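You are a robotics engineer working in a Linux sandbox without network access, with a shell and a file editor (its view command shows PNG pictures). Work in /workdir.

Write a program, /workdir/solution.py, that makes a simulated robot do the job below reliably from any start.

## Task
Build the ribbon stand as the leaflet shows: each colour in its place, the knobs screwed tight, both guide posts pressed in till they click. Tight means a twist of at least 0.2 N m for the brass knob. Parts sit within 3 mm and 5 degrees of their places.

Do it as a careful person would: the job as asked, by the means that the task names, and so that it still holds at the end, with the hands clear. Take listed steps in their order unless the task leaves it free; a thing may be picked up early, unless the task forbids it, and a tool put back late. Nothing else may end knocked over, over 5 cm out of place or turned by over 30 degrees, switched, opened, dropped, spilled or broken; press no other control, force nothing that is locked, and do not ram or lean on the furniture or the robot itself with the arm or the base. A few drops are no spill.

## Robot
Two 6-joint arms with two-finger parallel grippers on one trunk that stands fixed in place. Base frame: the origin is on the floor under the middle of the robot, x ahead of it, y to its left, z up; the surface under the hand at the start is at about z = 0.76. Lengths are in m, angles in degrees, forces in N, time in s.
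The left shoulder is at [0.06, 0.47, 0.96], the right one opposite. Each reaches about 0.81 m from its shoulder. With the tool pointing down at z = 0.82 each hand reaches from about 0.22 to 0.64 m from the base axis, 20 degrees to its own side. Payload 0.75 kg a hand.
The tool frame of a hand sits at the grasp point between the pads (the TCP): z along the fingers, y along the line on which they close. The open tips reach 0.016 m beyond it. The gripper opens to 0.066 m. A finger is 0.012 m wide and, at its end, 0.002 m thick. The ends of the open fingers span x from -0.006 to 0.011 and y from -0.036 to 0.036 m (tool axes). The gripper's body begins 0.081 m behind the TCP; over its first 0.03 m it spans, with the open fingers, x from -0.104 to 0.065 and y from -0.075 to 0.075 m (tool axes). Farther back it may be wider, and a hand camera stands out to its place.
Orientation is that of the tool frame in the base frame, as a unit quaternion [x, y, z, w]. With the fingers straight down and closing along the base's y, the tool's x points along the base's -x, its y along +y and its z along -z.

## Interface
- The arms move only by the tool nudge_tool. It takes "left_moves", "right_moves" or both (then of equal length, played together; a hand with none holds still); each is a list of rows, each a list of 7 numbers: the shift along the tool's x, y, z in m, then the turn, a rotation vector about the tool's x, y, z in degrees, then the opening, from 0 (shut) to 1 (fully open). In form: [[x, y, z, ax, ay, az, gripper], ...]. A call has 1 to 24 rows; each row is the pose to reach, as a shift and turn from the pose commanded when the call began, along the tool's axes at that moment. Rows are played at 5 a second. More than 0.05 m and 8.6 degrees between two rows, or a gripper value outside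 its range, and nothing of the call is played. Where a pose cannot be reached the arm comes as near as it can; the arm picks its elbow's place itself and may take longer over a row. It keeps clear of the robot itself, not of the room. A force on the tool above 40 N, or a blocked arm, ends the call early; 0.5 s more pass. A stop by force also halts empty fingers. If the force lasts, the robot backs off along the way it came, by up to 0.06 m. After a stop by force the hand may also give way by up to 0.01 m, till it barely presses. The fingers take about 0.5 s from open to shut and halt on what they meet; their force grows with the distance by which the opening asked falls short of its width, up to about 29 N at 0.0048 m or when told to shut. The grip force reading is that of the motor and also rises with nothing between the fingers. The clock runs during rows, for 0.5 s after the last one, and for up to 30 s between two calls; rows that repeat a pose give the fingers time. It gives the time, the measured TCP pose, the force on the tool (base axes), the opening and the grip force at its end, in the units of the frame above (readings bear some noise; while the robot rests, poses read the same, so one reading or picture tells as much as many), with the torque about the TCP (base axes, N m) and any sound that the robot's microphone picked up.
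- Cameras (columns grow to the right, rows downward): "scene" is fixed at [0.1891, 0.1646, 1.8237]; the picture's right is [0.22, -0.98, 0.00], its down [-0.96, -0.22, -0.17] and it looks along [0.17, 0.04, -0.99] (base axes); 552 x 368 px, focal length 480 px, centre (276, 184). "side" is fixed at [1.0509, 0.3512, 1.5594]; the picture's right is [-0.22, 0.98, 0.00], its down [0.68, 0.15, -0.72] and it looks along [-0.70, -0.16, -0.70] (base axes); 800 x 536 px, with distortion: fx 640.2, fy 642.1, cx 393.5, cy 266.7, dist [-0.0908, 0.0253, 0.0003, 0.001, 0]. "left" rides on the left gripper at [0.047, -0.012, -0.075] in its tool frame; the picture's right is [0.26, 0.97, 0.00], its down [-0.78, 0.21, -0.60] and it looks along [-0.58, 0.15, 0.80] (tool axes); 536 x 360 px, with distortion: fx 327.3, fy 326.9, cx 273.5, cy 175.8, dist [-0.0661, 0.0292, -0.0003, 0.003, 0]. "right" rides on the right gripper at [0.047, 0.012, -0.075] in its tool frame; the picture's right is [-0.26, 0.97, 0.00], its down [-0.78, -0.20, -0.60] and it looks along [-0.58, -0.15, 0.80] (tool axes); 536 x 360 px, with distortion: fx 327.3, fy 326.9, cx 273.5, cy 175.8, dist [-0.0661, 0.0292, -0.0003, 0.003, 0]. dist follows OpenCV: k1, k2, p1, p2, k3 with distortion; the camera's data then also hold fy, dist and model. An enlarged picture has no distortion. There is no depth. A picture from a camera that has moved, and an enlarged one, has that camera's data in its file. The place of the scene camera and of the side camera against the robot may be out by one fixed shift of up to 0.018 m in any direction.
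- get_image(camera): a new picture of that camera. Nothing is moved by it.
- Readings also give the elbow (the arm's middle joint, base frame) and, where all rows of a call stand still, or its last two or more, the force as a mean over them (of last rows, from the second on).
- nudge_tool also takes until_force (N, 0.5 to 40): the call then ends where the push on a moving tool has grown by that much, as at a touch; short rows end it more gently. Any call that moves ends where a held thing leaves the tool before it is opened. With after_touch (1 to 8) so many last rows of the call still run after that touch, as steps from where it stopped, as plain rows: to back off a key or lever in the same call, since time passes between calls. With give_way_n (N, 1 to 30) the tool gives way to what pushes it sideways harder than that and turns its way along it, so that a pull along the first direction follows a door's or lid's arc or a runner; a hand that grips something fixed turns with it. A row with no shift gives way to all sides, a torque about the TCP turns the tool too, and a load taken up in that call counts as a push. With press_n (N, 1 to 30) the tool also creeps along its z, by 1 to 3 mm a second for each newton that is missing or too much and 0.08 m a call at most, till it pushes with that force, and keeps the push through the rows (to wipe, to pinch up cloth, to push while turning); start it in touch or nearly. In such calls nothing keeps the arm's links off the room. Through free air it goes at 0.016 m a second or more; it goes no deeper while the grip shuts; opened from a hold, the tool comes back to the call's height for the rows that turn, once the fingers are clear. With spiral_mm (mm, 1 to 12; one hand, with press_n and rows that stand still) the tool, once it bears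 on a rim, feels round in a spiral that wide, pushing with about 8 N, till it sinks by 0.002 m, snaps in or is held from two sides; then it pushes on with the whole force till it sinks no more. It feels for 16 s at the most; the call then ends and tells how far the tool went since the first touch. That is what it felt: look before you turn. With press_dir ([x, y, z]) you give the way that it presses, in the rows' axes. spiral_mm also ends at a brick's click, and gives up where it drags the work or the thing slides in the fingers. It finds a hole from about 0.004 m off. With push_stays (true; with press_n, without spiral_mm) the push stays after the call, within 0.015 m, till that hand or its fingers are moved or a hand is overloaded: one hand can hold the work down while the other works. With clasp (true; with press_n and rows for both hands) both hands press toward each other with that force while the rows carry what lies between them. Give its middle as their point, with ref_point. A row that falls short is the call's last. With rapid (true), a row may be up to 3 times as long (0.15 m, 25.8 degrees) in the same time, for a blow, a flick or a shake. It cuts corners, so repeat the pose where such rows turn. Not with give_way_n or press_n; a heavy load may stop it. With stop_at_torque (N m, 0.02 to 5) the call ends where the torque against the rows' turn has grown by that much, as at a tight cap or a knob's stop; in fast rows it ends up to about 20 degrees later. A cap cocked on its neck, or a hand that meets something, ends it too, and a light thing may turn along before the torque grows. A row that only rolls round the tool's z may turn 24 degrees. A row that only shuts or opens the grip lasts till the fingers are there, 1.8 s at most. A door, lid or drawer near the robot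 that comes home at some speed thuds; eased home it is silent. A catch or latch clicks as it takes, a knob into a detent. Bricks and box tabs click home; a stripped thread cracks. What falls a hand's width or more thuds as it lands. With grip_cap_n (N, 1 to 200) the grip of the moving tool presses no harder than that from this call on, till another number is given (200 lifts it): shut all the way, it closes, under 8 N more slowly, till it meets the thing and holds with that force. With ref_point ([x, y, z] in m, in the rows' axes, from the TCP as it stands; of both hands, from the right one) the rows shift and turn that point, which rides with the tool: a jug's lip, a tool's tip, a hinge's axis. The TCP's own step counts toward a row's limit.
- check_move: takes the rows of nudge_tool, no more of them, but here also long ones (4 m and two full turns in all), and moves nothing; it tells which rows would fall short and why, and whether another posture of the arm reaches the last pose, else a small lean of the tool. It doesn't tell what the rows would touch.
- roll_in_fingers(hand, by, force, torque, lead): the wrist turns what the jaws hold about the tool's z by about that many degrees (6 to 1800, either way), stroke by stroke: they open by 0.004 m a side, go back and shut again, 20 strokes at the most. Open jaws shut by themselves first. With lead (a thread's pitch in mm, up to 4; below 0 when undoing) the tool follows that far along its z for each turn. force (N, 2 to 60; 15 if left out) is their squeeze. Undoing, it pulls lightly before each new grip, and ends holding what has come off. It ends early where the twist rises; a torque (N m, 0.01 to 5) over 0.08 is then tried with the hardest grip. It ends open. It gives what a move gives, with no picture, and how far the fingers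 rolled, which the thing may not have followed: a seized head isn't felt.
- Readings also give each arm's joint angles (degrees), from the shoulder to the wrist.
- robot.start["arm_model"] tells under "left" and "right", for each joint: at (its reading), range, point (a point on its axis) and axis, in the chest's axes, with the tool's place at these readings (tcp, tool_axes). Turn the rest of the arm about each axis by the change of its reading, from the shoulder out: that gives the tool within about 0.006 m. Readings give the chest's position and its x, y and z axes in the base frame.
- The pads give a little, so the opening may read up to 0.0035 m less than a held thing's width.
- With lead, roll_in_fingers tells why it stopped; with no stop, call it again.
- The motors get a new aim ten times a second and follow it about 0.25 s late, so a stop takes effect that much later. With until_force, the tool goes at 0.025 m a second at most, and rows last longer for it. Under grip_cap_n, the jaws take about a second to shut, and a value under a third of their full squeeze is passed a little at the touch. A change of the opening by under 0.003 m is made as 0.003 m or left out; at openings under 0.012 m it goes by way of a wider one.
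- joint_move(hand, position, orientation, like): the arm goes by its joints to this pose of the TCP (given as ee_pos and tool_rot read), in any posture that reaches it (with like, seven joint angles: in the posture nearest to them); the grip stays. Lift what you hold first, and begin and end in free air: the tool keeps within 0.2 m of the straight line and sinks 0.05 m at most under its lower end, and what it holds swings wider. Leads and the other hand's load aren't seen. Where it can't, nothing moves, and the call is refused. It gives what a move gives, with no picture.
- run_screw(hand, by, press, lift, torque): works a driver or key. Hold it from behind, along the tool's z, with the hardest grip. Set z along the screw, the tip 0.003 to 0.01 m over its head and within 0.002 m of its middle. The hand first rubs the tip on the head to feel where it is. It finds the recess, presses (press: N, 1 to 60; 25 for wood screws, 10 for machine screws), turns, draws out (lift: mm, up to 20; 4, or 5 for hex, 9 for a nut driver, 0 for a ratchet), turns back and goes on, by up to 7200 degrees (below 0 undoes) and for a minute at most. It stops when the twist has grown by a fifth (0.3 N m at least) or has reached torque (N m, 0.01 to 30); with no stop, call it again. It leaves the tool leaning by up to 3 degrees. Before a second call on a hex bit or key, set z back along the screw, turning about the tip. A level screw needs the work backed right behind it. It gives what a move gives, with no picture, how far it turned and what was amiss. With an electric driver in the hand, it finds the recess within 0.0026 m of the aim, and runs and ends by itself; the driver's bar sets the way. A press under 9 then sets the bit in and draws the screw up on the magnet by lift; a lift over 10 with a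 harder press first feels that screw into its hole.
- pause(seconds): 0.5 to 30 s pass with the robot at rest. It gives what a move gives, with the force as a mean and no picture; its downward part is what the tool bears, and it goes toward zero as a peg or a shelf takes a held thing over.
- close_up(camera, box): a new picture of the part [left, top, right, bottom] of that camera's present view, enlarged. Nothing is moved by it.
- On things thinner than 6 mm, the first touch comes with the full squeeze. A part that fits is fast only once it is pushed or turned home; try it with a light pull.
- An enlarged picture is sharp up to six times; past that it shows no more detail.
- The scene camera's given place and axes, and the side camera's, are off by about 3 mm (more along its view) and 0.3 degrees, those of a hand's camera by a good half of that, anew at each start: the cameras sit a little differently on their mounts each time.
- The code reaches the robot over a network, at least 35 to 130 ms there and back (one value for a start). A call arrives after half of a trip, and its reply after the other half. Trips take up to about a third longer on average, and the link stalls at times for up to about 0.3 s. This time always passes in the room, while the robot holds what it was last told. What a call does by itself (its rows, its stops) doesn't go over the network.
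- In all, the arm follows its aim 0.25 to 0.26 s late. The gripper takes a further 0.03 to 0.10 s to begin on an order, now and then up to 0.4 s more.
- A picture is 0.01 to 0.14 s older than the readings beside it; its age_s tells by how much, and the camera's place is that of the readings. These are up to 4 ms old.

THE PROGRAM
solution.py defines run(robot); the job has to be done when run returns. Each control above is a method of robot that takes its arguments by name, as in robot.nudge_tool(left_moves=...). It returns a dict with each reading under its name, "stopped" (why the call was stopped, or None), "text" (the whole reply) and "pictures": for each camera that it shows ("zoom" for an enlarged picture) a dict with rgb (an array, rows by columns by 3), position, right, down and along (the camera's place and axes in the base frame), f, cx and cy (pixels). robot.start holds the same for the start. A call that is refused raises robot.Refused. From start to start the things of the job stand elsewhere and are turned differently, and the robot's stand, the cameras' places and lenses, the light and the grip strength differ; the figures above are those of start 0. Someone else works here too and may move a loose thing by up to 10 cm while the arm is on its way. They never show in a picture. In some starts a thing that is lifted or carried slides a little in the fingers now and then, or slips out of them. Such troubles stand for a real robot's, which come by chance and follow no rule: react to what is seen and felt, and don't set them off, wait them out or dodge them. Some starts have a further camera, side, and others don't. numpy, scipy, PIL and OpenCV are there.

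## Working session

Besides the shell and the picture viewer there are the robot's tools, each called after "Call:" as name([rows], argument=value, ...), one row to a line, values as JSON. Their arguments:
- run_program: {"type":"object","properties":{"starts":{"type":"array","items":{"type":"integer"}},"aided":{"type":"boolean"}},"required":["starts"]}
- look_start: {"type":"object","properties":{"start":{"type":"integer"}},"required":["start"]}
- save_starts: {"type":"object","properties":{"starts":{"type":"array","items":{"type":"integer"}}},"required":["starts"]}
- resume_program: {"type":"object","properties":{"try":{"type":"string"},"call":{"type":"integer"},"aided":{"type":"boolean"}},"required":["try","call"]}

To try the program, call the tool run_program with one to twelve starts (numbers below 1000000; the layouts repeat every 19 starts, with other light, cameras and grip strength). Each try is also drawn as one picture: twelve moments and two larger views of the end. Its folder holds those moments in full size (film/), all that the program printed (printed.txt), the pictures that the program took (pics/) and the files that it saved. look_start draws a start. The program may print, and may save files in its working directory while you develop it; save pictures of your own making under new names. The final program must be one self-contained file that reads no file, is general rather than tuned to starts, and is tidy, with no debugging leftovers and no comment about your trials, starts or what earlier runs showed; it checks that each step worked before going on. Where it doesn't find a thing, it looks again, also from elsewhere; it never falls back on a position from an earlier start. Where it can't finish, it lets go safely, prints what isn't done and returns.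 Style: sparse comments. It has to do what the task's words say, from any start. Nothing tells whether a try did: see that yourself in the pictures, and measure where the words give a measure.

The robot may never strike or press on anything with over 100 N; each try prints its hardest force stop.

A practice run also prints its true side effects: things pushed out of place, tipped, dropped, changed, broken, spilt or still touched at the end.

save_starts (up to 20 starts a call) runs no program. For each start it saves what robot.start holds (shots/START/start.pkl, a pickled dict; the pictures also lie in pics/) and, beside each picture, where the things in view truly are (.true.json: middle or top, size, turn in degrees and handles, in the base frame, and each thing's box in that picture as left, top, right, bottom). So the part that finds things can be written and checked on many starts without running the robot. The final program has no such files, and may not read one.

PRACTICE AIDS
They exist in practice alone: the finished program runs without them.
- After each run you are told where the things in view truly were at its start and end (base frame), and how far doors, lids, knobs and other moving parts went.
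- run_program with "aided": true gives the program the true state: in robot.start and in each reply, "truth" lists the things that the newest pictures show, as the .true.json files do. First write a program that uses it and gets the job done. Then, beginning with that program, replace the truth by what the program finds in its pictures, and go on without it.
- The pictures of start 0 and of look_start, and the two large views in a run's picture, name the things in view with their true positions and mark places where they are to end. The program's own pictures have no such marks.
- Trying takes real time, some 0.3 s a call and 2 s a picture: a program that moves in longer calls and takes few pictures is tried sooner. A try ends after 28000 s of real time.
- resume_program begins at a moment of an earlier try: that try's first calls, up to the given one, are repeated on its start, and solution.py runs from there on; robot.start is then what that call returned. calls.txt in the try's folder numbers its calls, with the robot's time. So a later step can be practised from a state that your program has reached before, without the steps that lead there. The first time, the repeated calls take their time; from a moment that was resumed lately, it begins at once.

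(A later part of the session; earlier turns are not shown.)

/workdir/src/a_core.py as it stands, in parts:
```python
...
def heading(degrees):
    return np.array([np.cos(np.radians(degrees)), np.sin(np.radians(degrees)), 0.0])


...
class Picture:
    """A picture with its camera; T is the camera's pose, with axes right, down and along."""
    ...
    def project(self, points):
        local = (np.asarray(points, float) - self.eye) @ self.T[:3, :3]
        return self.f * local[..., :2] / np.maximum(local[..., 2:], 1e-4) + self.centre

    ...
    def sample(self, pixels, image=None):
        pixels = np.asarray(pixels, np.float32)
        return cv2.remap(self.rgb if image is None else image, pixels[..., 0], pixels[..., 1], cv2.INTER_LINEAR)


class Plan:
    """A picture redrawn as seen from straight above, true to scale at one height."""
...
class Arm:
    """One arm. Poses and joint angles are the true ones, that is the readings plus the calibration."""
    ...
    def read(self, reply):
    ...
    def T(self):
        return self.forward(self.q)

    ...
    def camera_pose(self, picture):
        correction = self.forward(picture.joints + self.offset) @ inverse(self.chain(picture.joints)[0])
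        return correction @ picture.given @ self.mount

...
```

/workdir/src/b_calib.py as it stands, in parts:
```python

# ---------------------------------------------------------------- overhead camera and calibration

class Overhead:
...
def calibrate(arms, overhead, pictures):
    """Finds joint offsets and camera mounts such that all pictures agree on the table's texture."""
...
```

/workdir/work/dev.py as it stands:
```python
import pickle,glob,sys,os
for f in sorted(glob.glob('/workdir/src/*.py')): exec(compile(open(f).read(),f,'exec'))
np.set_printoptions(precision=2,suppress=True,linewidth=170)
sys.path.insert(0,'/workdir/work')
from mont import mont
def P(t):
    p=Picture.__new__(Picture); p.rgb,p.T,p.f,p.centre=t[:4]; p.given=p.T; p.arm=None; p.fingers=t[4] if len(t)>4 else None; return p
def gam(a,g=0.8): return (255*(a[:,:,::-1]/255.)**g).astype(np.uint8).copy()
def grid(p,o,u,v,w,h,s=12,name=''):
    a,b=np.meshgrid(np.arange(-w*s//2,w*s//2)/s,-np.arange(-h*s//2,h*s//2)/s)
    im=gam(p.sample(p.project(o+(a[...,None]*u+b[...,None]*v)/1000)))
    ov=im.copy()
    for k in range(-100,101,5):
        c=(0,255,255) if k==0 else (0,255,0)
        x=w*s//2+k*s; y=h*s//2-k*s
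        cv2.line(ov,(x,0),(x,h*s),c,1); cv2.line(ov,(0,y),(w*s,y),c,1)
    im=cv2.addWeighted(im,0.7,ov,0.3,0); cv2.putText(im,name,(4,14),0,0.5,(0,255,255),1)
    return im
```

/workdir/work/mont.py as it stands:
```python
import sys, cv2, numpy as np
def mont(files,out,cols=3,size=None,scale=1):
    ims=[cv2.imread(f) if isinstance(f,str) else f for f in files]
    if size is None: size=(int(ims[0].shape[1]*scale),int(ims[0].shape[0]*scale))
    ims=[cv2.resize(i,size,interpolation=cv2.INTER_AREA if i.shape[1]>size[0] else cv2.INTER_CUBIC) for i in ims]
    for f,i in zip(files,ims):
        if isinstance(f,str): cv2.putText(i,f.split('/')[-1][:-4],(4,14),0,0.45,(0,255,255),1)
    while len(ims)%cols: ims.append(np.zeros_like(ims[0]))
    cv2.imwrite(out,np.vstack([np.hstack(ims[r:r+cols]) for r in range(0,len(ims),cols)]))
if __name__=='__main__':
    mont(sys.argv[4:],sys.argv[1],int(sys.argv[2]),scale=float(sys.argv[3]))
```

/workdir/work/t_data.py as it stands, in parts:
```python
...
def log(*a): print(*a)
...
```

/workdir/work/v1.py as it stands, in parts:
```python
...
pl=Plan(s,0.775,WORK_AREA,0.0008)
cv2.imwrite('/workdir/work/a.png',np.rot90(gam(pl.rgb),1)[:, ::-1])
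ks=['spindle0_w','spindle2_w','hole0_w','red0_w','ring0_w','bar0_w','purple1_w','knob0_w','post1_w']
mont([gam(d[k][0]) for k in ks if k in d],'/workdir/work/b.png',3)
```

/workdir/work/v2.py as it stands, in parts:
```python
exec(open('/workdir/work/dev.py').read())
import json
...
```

```bash
cd /workdir; cat >> work/dev.py <<'EOF'
import time, json
class FakeRobot:
    def __init__(s,start): s.start=start
def unpack(d,arms):
    p=Picture.__new__(Picture); p.rgb=cv2.imdecode(d['png'],1); p.T,p.given,p.f,p.centre=d['T'],d['given'],d['f'],d['centre']
    p.arm=arms.get(d['arm']); p.joints=d['joints']; p.opening=d['opening']; return p
def load(k,cal=True):
    f=glob.glob(f'/workdir/runs/01[01]_start{190+k}/data.pkl')[0]
    d=pickle.load(open(f,'rb')); r=FakeRobot(d['start'])
    arms={n:Arm(r,n) for n in('left','right')}; O=Overhead(r)
    pics=[unpack(p,arms) for p in d['pics']]
    z=None
    if cal:
        c=pickle.load(open(f'/workdir/work/cal{k}.pkl','rb'))
        for n,a in arms.items(): a.offset,a.mount,a.shift=c[n]
        O.T=c['O']; z=c['z']
        for p in pics: p.T=p.arm.camera_pose(p) if p.arm else O.T
    return arms,O,pics,d['truth'],z
EOF
cat > work/calall.py <<'EOF'
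exec(open('/workdir/work/dev.py').read())
src=open('/workdir/work/t_data.py').read(); exec(src[:src.index('VIEWS')])
cv2.setNumThreads(1)
for k in map(int,sys.argv[1:]):
    t=time.time(); arms,O,pics,truth,_=load(k,False)
    try: z=calibrate((arms['left'],arms['right']),O,pics)
    except Trouble as e: print(k,'TROUBLE',e); continue
    c={n:(a.offset,a.mount,a.shift) for n,a in arms.items()}; c['O']=O.T; c['z']=z
    pickle.dump(c,open(f'/workdir/work/cal{k}.pkl','wb')); print(k,'time',round(time.time()-t),flush=True)
EOF
export OMP_NUM_THREADS=1 OPENBLAS_NUM_THREADS=1; (python3 work/calall.py 0 2 4 6 8 10 12 14 16 18 > work/c0.txt 2>&1 & python3 work/calall.py 1 3 5 7 9 11 13 15 17 > work/c1.txt 2>&1; wait); cat work/c0.txt work/c1.txt | tr -d '\n' | sed 's/calibration/\n/g' | tr -s ' ' | cut -c1-330
```

```text
 5043 0.48 [-0.17 0.05 -0.25 1.03 -0.45 -3.55 2.32 0.46 0.96 -0.24 0.01 0.01 -0.02 0.43 -0.09 -1.39 0.11 0.26 2.25 0.63 -1.53 -1.74 -0.46 -0.8 -0.14 -0.29 -0.21 0.01 -0.43 0.1 6.86 -0.86 -9.46 0.36 0.15 -0.1 -0.83]0 time 28
 5317 0.52 [ 0.13 0.33 -0.25 -0.05 1.17 -2.94 0.35 -1.69 2.09 -0.07 -0. 0.01 -0. -0.08 0.01 -0.24 0.17 0.04 0.58 0.98 3.28 0.23 0.77 1.46 -0.22 0.07 0.07 0. 0.08 0.02 -4.63 -0.52 -3.48 0.05 0.33 -0.02 -2.77]2 time 61
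 4905 0.57 [ 0.16 0.24 -0.25 -0.46 0.26 -2.76 0.12 0.34 -3.33 0. 0.04 0.04 -0.01 -0.21 0.11 -0.11 -0.19 -0.2 0.8 0.18 -4.11 0.25 0.62 -0.74 0.23 0.14 0.08 0.01 0.21 -0.09 3.07 -0.8 -10.18 -0.15 0.16 -0.1 -1.18]4 time 72
 4994 0.51 [-0.21 0.37 -0.37 0.73 1.7 0.52 -0.89 -0.83 1.51 -0.07 -0.03 -0.02 0. 0.17 0. -1.15 -0.25 0.45 3.04 1.72 2.51 -0.17 -1.61 0.74 -0.04 0.06 0.06 -0. -0.17 0.02 1.21 -0.82 -7.7 -0.02 0.46 0.14 -1.79]6 time 77
 5399 0.46 [ -0.06 0.13 0.06 -0.49 0.6 0.48 -0.3 -0.68 -0.65 -0.25 -0.08 -0.06 0.02 0.11 0.06 -0.33 -0.13 0.24 1.71 -0.75 1.81 -0.67 2.13 1.47 -0.06 0.01 0.02 -0.02 -0.11 -0.03 -1.95 1.86 -11.16 -0.07 0.31 0.39 -2.44]8 time 26
 6068 0.52 [ 1.65 0.52 -0.59 -3.68 0.12 -1.18 -0.14 -0.51 -1.88 -0.14 -0.01 -0. -0.04 -0.94 0.12 0.32 -0.39 0.52 -1.47 0.36 -5.07 -1.11 -1.74 -3. -0.02 0.12 0.07 0.04 0.94 -0.09 -1.15 1.9 -10.19 0.05 -0.15 -0.53 -2.16]10 time 43
 4652 0.54 [ 1.41 0.25 0.15 -4.15 0.09 -0.07 -0.32 0.77 1.29 0.08 0.02 0.02 -0.02 -0.41 0.12 0.76 -0.04 0.5 -1.92 -0.19 3. -0.32 -1.61 0.48 -0.11 -0.06 -0.03 0.02 0.41 -0.08 -0.16 2.92 -10.24 -0.29 0.08 -0.23 -3.59]12 time 45
 6028 0.44 [ -1.4 -0.36 0.3 5.36 -1.45 1.62 -0.76 2.15 1.97 -0.05 -0.09 -0.06 -0.01 0.71 -0.1 -0.55 -0.02 0.51 -0.64 0.84 2.23 0.05 0.37 -2.35 -0.09 -0.03 -0.01 0.01 -0.71 0.12 6.15 -4.22 -12.53 0.17 0.1 -0.23 -1.24]14 time 22
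 5587 0.52 [ 0.72 0.41 -0.41 -1.68 -0.07 2.56 -0.2 -0.57 -1.09 -0.01 0.09 0.05 -0.03 0.54 0.08 -1.16 -0.08 -0.22 2.6 1.49 1.35 -1.94 -1.65 -4.44 0.07 -0.08 -0.03 0.03 -0.54 -0.06 2.91 2.19 -11.17 -0.31 -0.23 -0.24 -0.83]16 time 32
 5064 0.5 [-0.77 0.14 0.19 -0.02 0.3 -2.27 -0.28 -0.32 -0.53 -0.29 -0.08 -0.04 0.05 0.23 0. 0.15 0.28 -0.01 1.27 -2.38 -2.13 -1.96 0.95 -1.55 0.06 -0.05 -0.03 -0.05 -0.23 0.03 4.97 3.83 -6.1 0.02 0.16 0.67 -2.81]18 time 63
 3805 0.59 [ 1.23 -0.26 -0.26 -2.76 -0.37 2.34 -1.69 0.48 1.05 -0.04 -0.11 -0.08 -0.04 0.05 -0.04 -1.93 -0.74 0.52 3.51 1.26 -0.11 -0.68 1.75 -2.52 -0.06 -0.26 -0.19 0.04 -0.06 0.02 -4.28 3.91 -7.57 0.03 -0.16 -0.44 2.94]1 time 61
 6153 0.48 [-1.24 -0.05 -0.09 2.11 0.72 0.98 0.5 0.25 -0.33 0.07 0.09 0.06 0.05 -0.53 0.04 1.46 -0.2 -0.13 -2.71 -1.62 -0.28 1.29 1.86 -1.55 0.25 0.18 0.12 -0.05 0.53 -0.04 -0.12 -1.33 -7.43 0.07 0.17 0.64 -0.36]3 time 58
 5452 0.45 [ 1.35 0.28 -0.02 -3.01 0.54 2.36 0.4 0.27 -0.3 -0.04 0.13 0.08 -0.02 -0.19 0.16 -1.07 -0.13 0.08 2.39 2.51 0.63 -0.25 -1.27 4.32 0.01 0.05 0.04 0.02 0.19 -0.14 0.06 0.4 -7.65 -0.26 0.39 -0.12 -2.05]5 time 41
 5775 0.43 [-1.7 -0.01 0.11 2.19 2.47 2.49 -0.05 1.9 -0.34 0. -0.06 -0.07 0.07 0.44 -0.01 -0.59 -0.34 0.34 4.14 -1.32 1.17 0.17 0.06 0.08 0.03 0.12 0.09 -0.06 -0.44 0.02 -6.82 -2.56 -7.64 0.06 0.19 0.92 -0.47]7 time 43
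 6119 0.37 [ 0.35 0.61 -0.39 -3.84 1.65 0.53 2.87 -0.2 4.42 0.22 0.14 0.07 0.03 0.04 0.02 0.44 0.18 -0.08 1. -2.59 0.56 0.36 -2.62 2.1 -0.31 -0.02 -0.01 -0.04 -0.04 0.01 5.24 5.79 0.15 -0.1 0.4 0.6 -2.79]9 time 50
 6314 0.41 [ 0.21 0.26 -0.54 -0.65 1.08 1.75 0.2 -1.15 -0.43 0.1 -0.07 -0.05 -0. -0.29 -0.19 0.48 -0.17 0.53 -1.04 -0.94 -0.67 -1.3 -1.03 1.98 -0.19 -0.09 -0.06 0. 0.29 0.2 -3.98 -1.13 -1.94 -0.23 0.19 -0.07 -1.06]11 time 40
 5045 0.54 [ 0.78 0.22 -0.64 -3.71 1.14 -3.34 -0.21 -0.08 -4.2 0.09 -0.02 0.01 0.02 -0.47 0.04 1.61 -0.33 0.41 -3.11 -2.59 -1.42 0.55 -1.19 0.42 -0.13 0.07 0.04 -0.01 0.47 -0.04 -1.55 6.61 -3.63 -0.63 -0. 0.14 0.18]13 time 43
 4558 0.51 [-0.14 -0.08 -0.14 1.95 -1.92 2.35 1.06 -0.75 -1.82 0.09 -0.08 -0.08 -0.05 0.38 -0.07 -1.48 -0.27 0.01 2.29 1.46 1.16 -1.04 1.1 -1.33 -0.07 0.06 0.06 0.04 -0.37 0.06 4.86 -3.08 1.25 0.16 -0.11 -0.59 1.05]15 time 41
 5514 0.6 [ 1.33 0.74 -0.33 -4.31 -1.76 1.21 -0.34 -1.1 1.77 -0.22 0.11 0.08 -0.02 -0.48 0.1 0.74 0.48 -0.24 -1.12 -1.99 -0.37 -0.44 1.45 2.43 0.07 0.05 0.04 0.02 0.48 -0.04 10.3 4.3 -7.36 -0.23 0.18 -0.26 -5. ]17 time 76
```

```bash
cd /workdir; cat > work/v3.py <<'EOF'
exec(open('/workdir/work/dev.py').read())
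ims=[]
for k in range(19):
    arms,O,pics,truth,z=load(k)
    pl=Plan(pics[0],0.775,(0.22,0.72,-0.32,0.88),0.0014)
    im=np.rot90(pl.rgb[:,:,::-1],1)[:, ::-1].copy(); cv2.putText(im,f'{k} {O.T[:3,3].round(2)} f{pics[0].f:.0f}',(4,16),0,0.5,(0,255,255),1); ims.append(im)
mont(ims[:10],'/workdir/work/a.png',2); mont(ims[10:],'/workdir/work/b.png',2)
EOF
python3 work/v3.py
```

```text
(no output)
```

View /workdir/work/a.png

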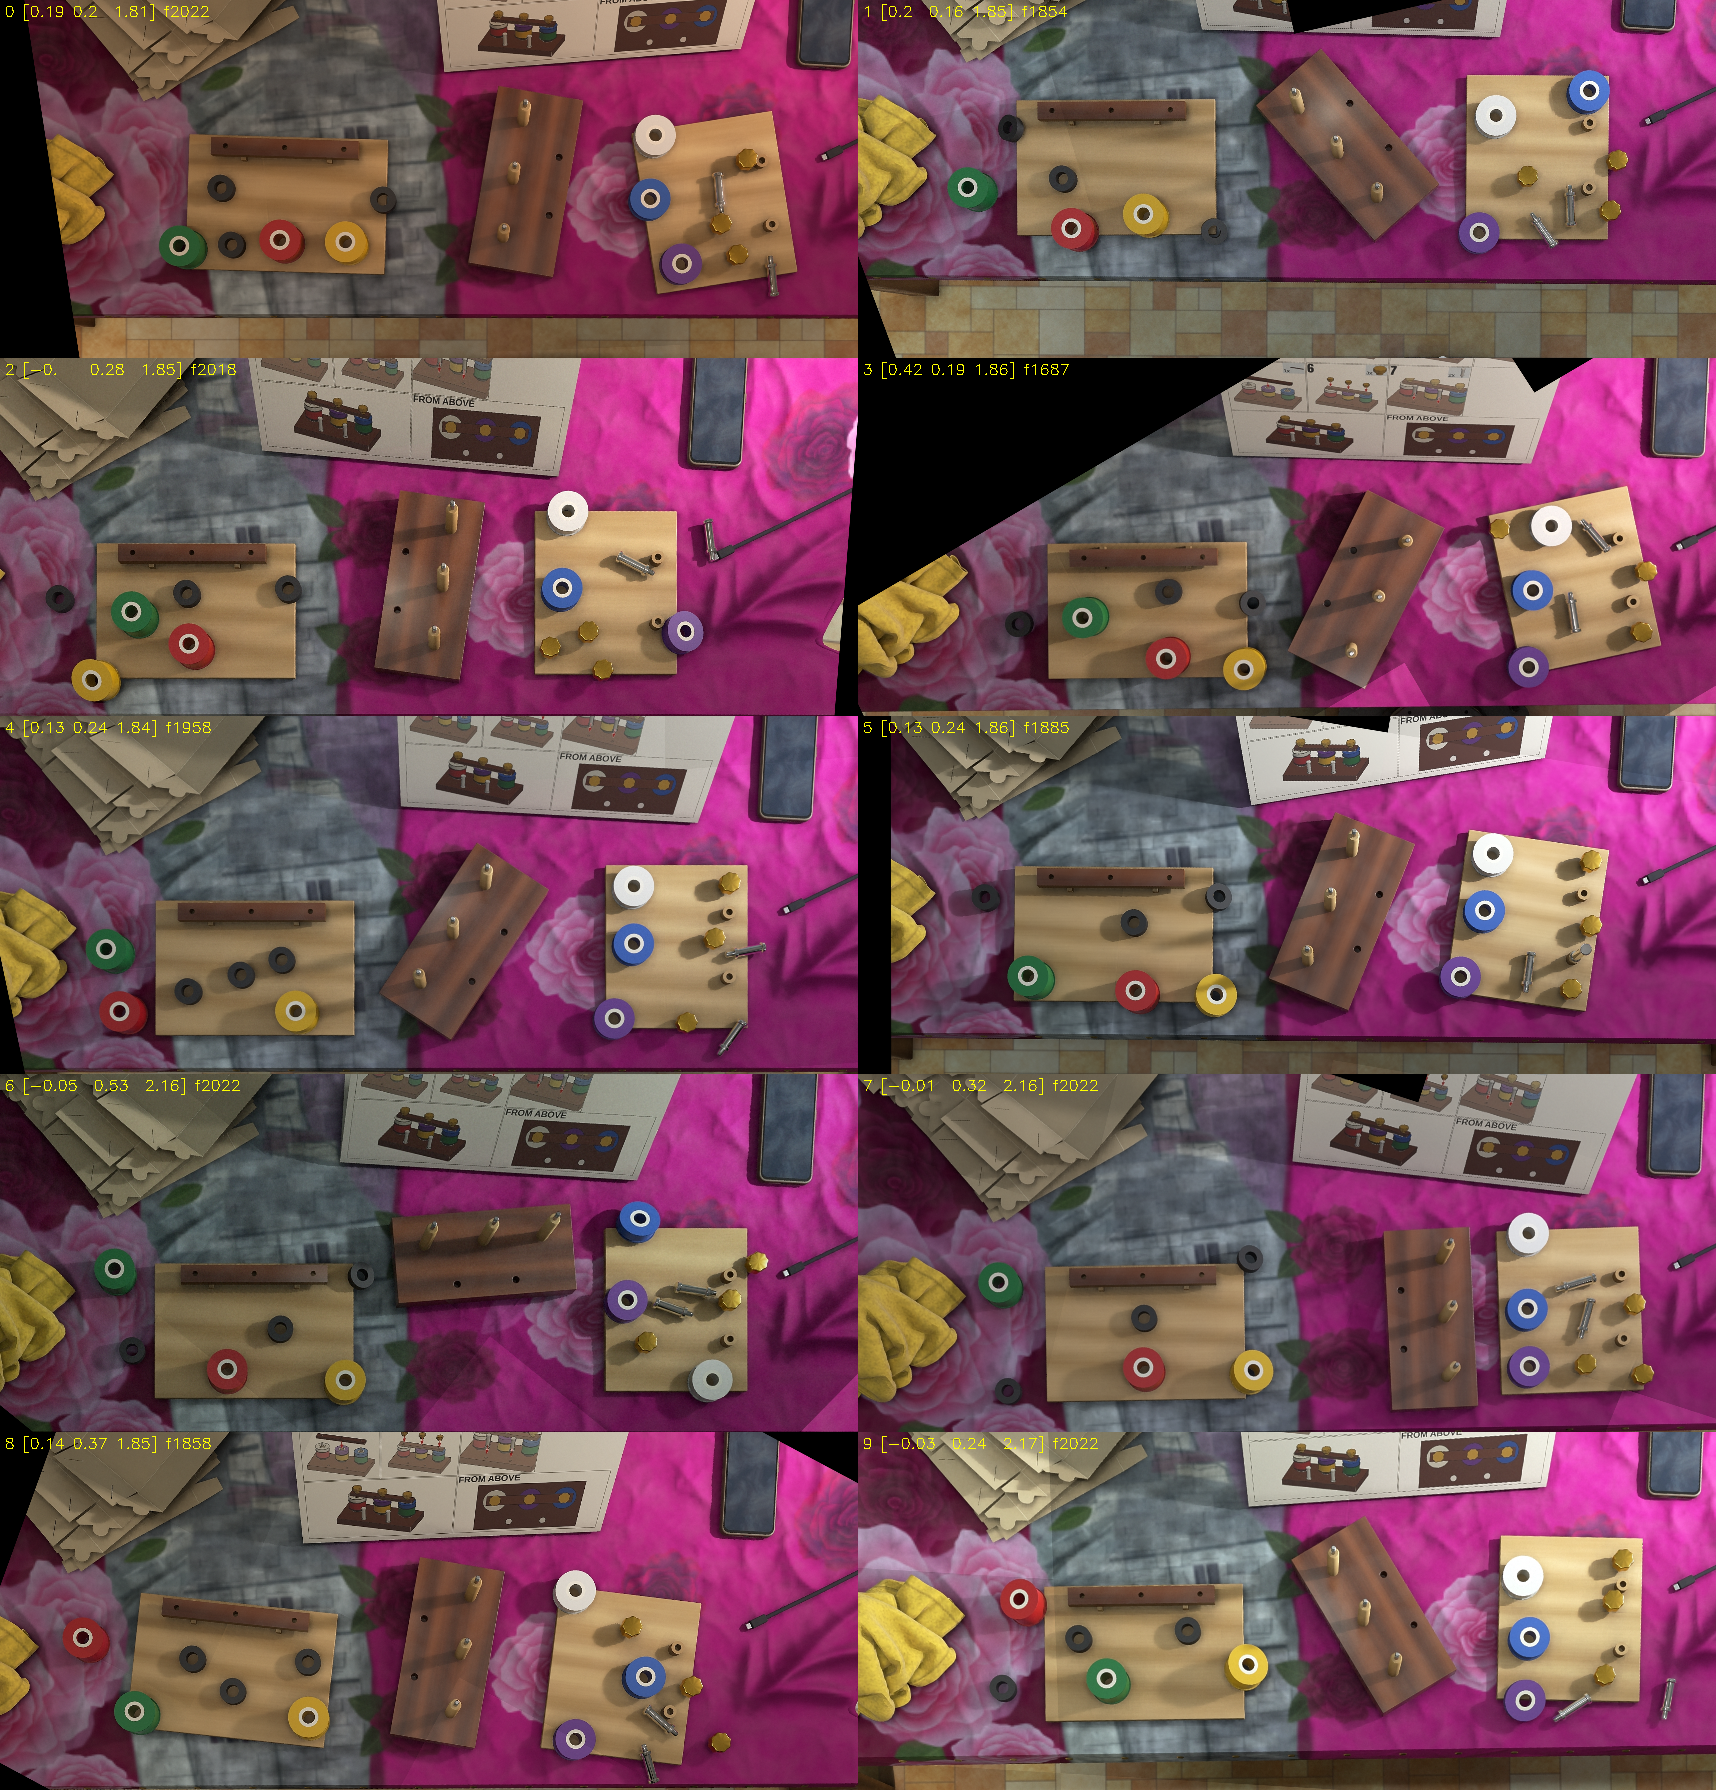

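View /workdir/work/b.png

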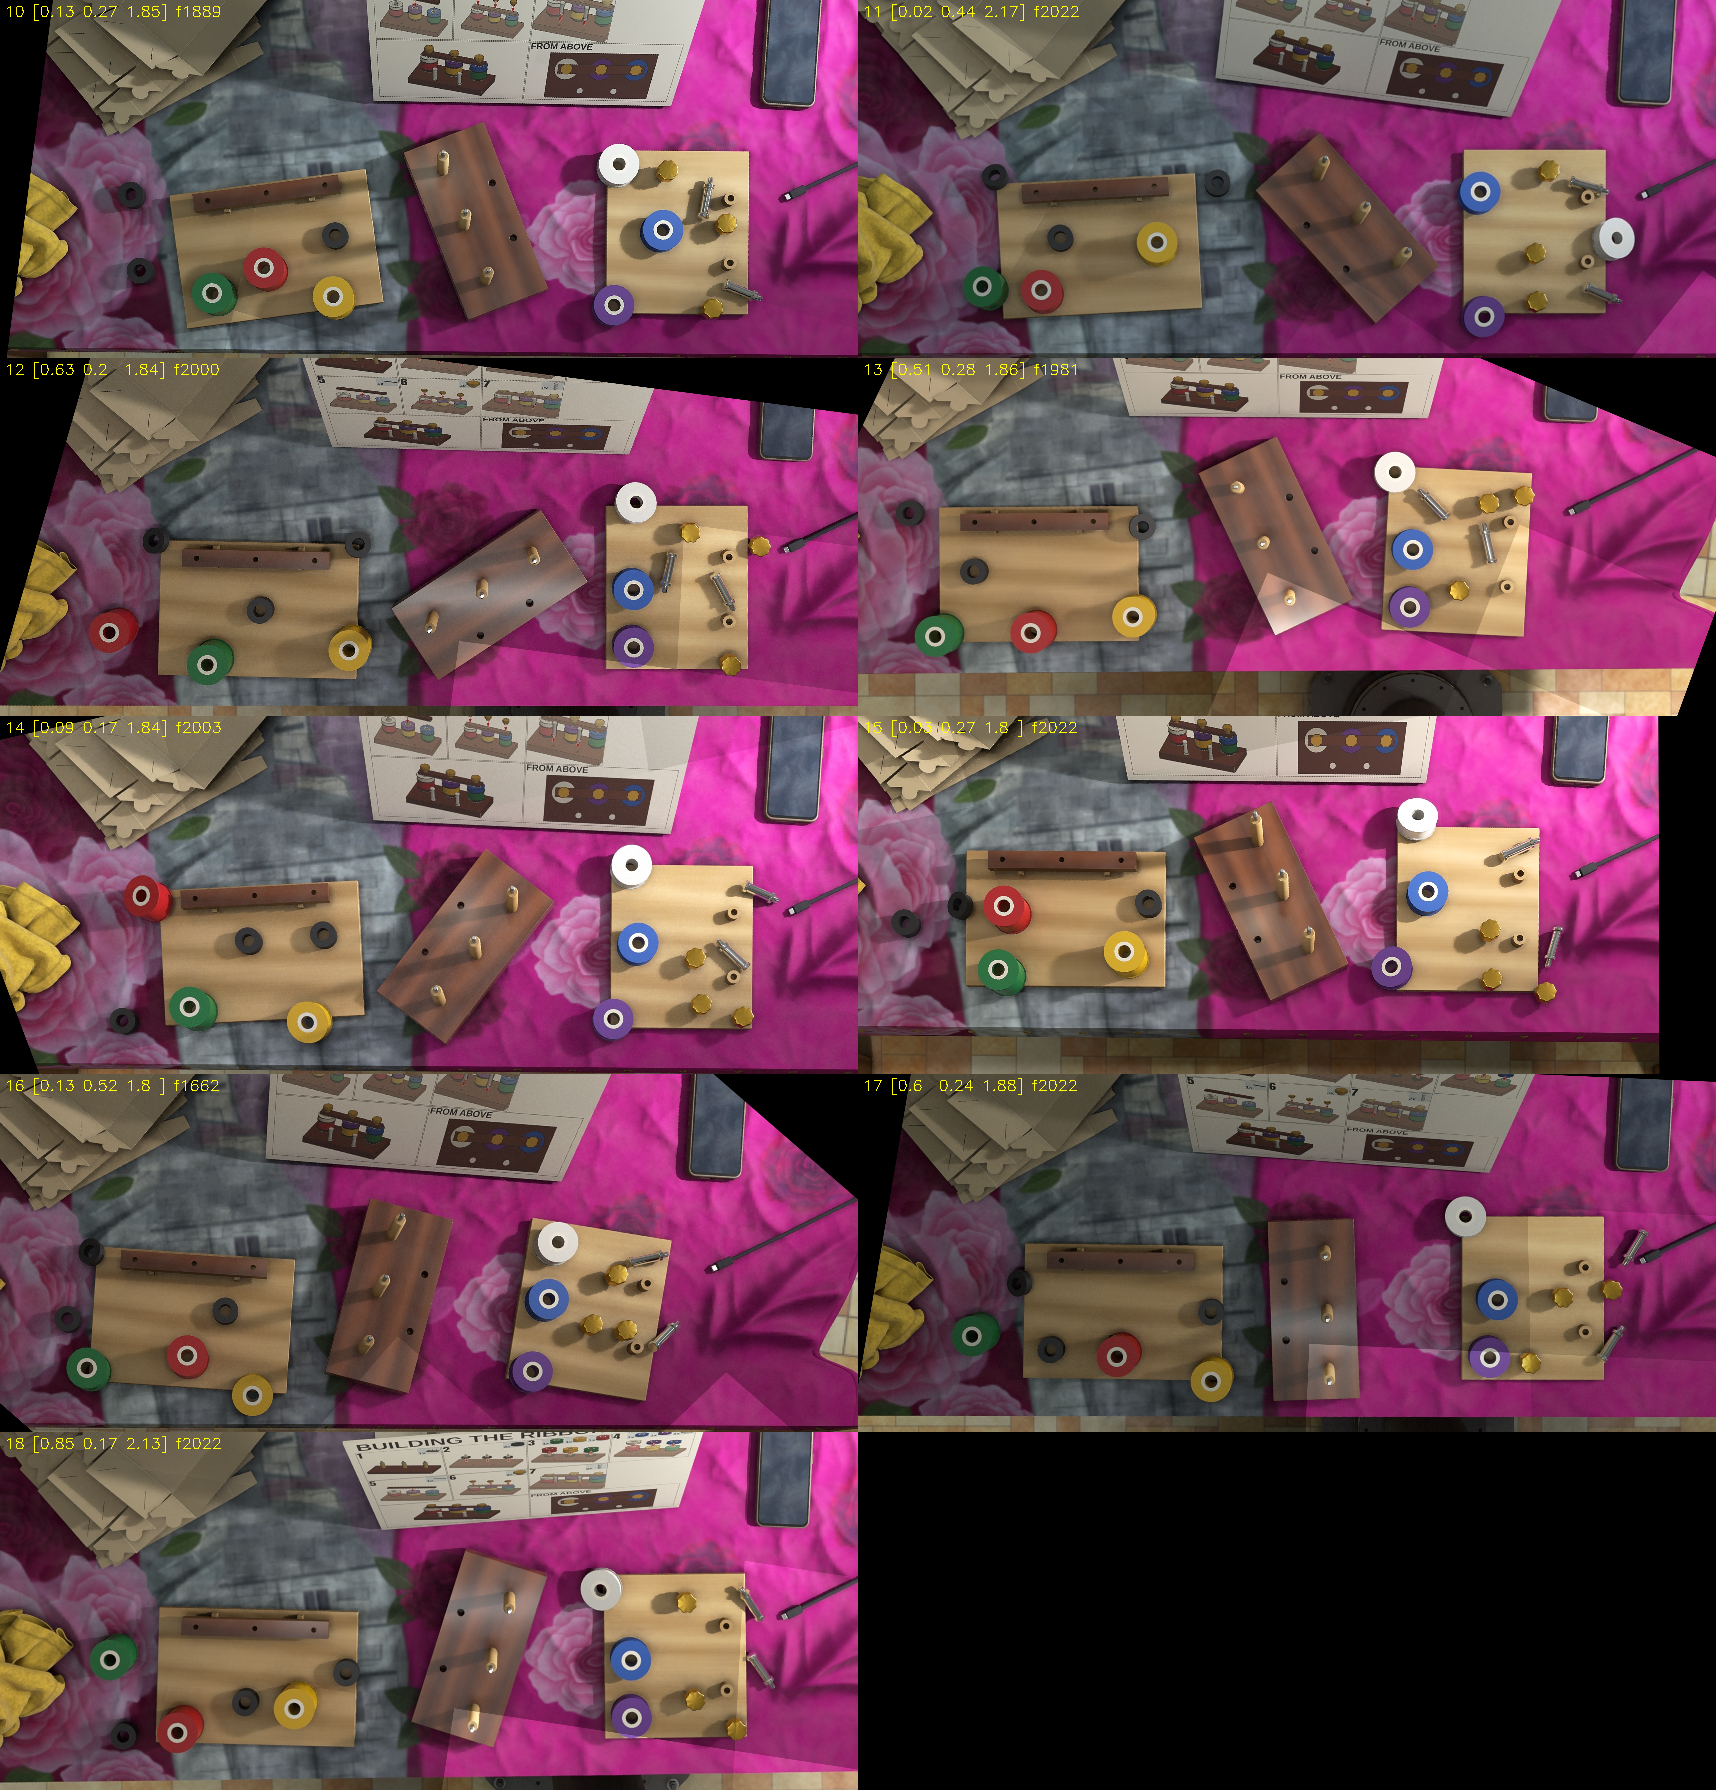

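```bash
cd /workdir; cat > work/v4.py <<'EOF'
exec(open('/workdir/work/dev.py').read())
import collections
S=collections.defaultdict(list)
def flat(k):
    d=pickle.load(open(glob.glob(f'/workdir/runs/01[01]_start{190+k}/data.pkl')[0],'rb'))
    return d['whole']['rgb']
for k in range(19):
    arms,O,pics,truth,z=load(k); s=pics[0]; w=flat(k).astype(np.float32)
    H,W=w.shape[:2]; rgb=s.rgb.astype(np.float32)
    for c,r in itertools.product(range(4),repeat=2):
        t=rgb[r*H:(r+1)*H,c*W:(c+1)*W]
        if not t.any(): continue
        sm=cv2.resize(t,(W//4,H//4),interpolation=cv2.INTER_AREA); ref=w[r*H//4:(r+1)*H//4,c*W//4:(c+1)*W//4]
        g=np.median(((ref+1)/(sm+1)).reshape(-1,3),0); t*=g
        if k in(13,17): print(k,c,r,g)
    s.rgb=np.clip(rgb,0,255).astype(np.uint8)
    pickle.dump((s.rgb,s.T,s.f,s.centre,truth,z),open(f'/workdir/work/sv{k}.pkl','wb'))
    pl=Plan(s,0.768,(0.24,0.6,-0.25,0.75),0.002); L=np.log(pl.rgb+4.); a=L[...,0]-L[...,1]; b=L[...,2]-L[...,1]
    m=(a>0.08)&(a<0.42)&(b<-0.25)&(b>-0.7)&pl.valid; ref=np.median(L[m],0); S['ref'].append([ref[0]-ref[1],ref[2]-ref[1],ref[1]])
    def add(n,pts):
        l=np.log(s.sample(s.project(np.array(pts).reshape(1,-1,3)))[0]+4.)-ref
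        S[n].append(np.median(np.c_[l[:,0]-l[:,1],l[:,2]-l[:,1],l[:,1]],0)); S[n+'_sd'].append(1.48*np.median(np.abs(np.c_[l[:,0]-l[:,1],l[:,2]-l[:,1],l[:,1]]-S[n][-1]),0))
    for t in truth:
        c=np.array(t['centre']); c[2]=t['foot_top_z'][1]; n=t['name']
        ring=lambda r:[c+r*heading(a) for a in range(0,360,10)]
        if 'reel' in n and t['tilt']<3: add(n,ring(0.021))
        if 'ring' in n and t['tilt']<3: add(n,ring(0.013))
        if 'knob' in n: add(n,ring(0.006)+ring(0.003))
        if 'bar' in n: add(n,[c+heading(t['yaw'])*x for x in np.linspace(-.09,.09,30)])
        if 'base' in n: c[2]=0.78; add(n,[c+heading(t['yaw'])*x+heading(t['yaw']+90)*y for x in np.linspace(-.11,.11,30) for y in(-.05,-.02,0,.05)])
for n,v in S.items():
    if n.endswith('_sd'): continue
    v=np.array(v); print(f'{n:20s}',np.median(v,0),v.min(0),v.max(0),np.median(S[n+'_sd'],0) if n!='ref' else '') if n+'_sd' in S or n=='ref' else 0
EOF
python3 work/v4.py
```

```text
13 0 1 [0.7  0.69 0.69]
13 0 2 [0.89 0.88 0.88]
13 0 3 [1.08 1.11 1.1 ]
13 1 0 [0.86 0.86 0.86]
13 1 1 [0.76 0.73 0.75]
13 1 2 [1.09 1.1  1.1 ]
13 1 3 [1.08 1.11 1.1 ]
13 2 0 [1.1  1.1  1.11]
13 2 1 [1.1 1.1 1.1]
13 2 2 [1.1  1.11 1.1 ]
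13 2 3 [1.1  1.1  1.11]
13 3 0 [1.09 1.1  1.1 ]
13 3 1 [1.09 1.1  1.1 ]
13 3 2 [1.1 1.1 1.1]
17 0 1 [0.78 0.76 0.77]
17 0 2 [0.95 0.94 0.94]
17 0 3 [1.12 1.16 1.14]
17 1 1 [0.69 0.66 0.69]
17 1 2 [1.11 1.12 1.11]
17 1 3 [1.13 1.14 1.14]
17 2 1 [1.11 1.11 1.11]
17 2 2 [1.12 1.12 1.12]
17 2 3 [1.13 1.14 1.14]
17 3 1 [1.12 1.12 1.12]
17 3 2 [1.12 1.12 1.12]
17 3 3 [1.13 1.13 1.14]
ref                  [ 0.19 -0.36  4.8 ] [ 0.14 -0.42  4.66] [ 0.27 -0.31  4.96] 
ribbon stand base    [ 0.14  0.19 -0.43] [-0.05  0.15 -0.53] [ 0.19  0.28 -0.14] [0.06 0.04 0.1 ]
spacer ring          [-0.17  0.35 -0.86] [-0.22  0.09 -1.21] [ 0.02  0.54 -0.56] [0.04 0.03 0.05]
wide red reel        [ 0.91  0.38 -0.92] [ 0.34  0.28 -1.12] [ 1.    0.4  -0.41] [0.03 0.03 0.03]
narrow white reel    [-0.18  0.33  0.63] [-0.21  0.31  0.49] [-0.15  0.37  0.73] [0.01 0.01 0.01]
wide yellow reel     [ 0.03 -0.76  0.16] [-0.01 -0.82  0.12] [ 0.06 -0.66  0.29] [0.01 0.03 0.02]
narrow purple reel   [ 0.21  1.   -0.57] [ 0.14  0.93 -0.69] [ 0.24  1.06 -0.29] [0.01 0.02 0.03]
wide green reel      [-0.97 -0.14 -0.25] [-1.05 -0.17 -0.32] [-0.15  0.27 -0.1 ] [0.04 0.02 0.02]
narrow blue reel     [-0.57  0.88 -0.17] [-0.63  0.85 -0.24] [-0.53  0.91  0.01] [0.02 0.01 0.03]
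top bar              [ 0.2   0.15 -0.68] [ 0.07  0.09 -0.86] [ 0.23  0.23 -0.54] [0.03 0.03 0.12]
brass knob           [ 0.05 -0.65 -0.05] [ 0.01 -0.78 -0.42] [ 0.08 -0.55  0.4 ] [0.01 0.03 0.06]
```

```bash
cd /workdir; cat > work/v5.py <<'EOF'
exec(open('/workdir/work/dev.py').read())
d=pickle.load(open('/workdir/runs/009_start13/log.pkl','rb'))
ks=['spindle0','spindle1','hole0','red1','ring1','bar0','knob0','knob1','knob2','post0','post1','postb0']
mont([gam(d[k][0]) for k in ks],'/workdir/work/b.png',3)
EOF
python3 work/v5.py
```

```text
(no output)
```

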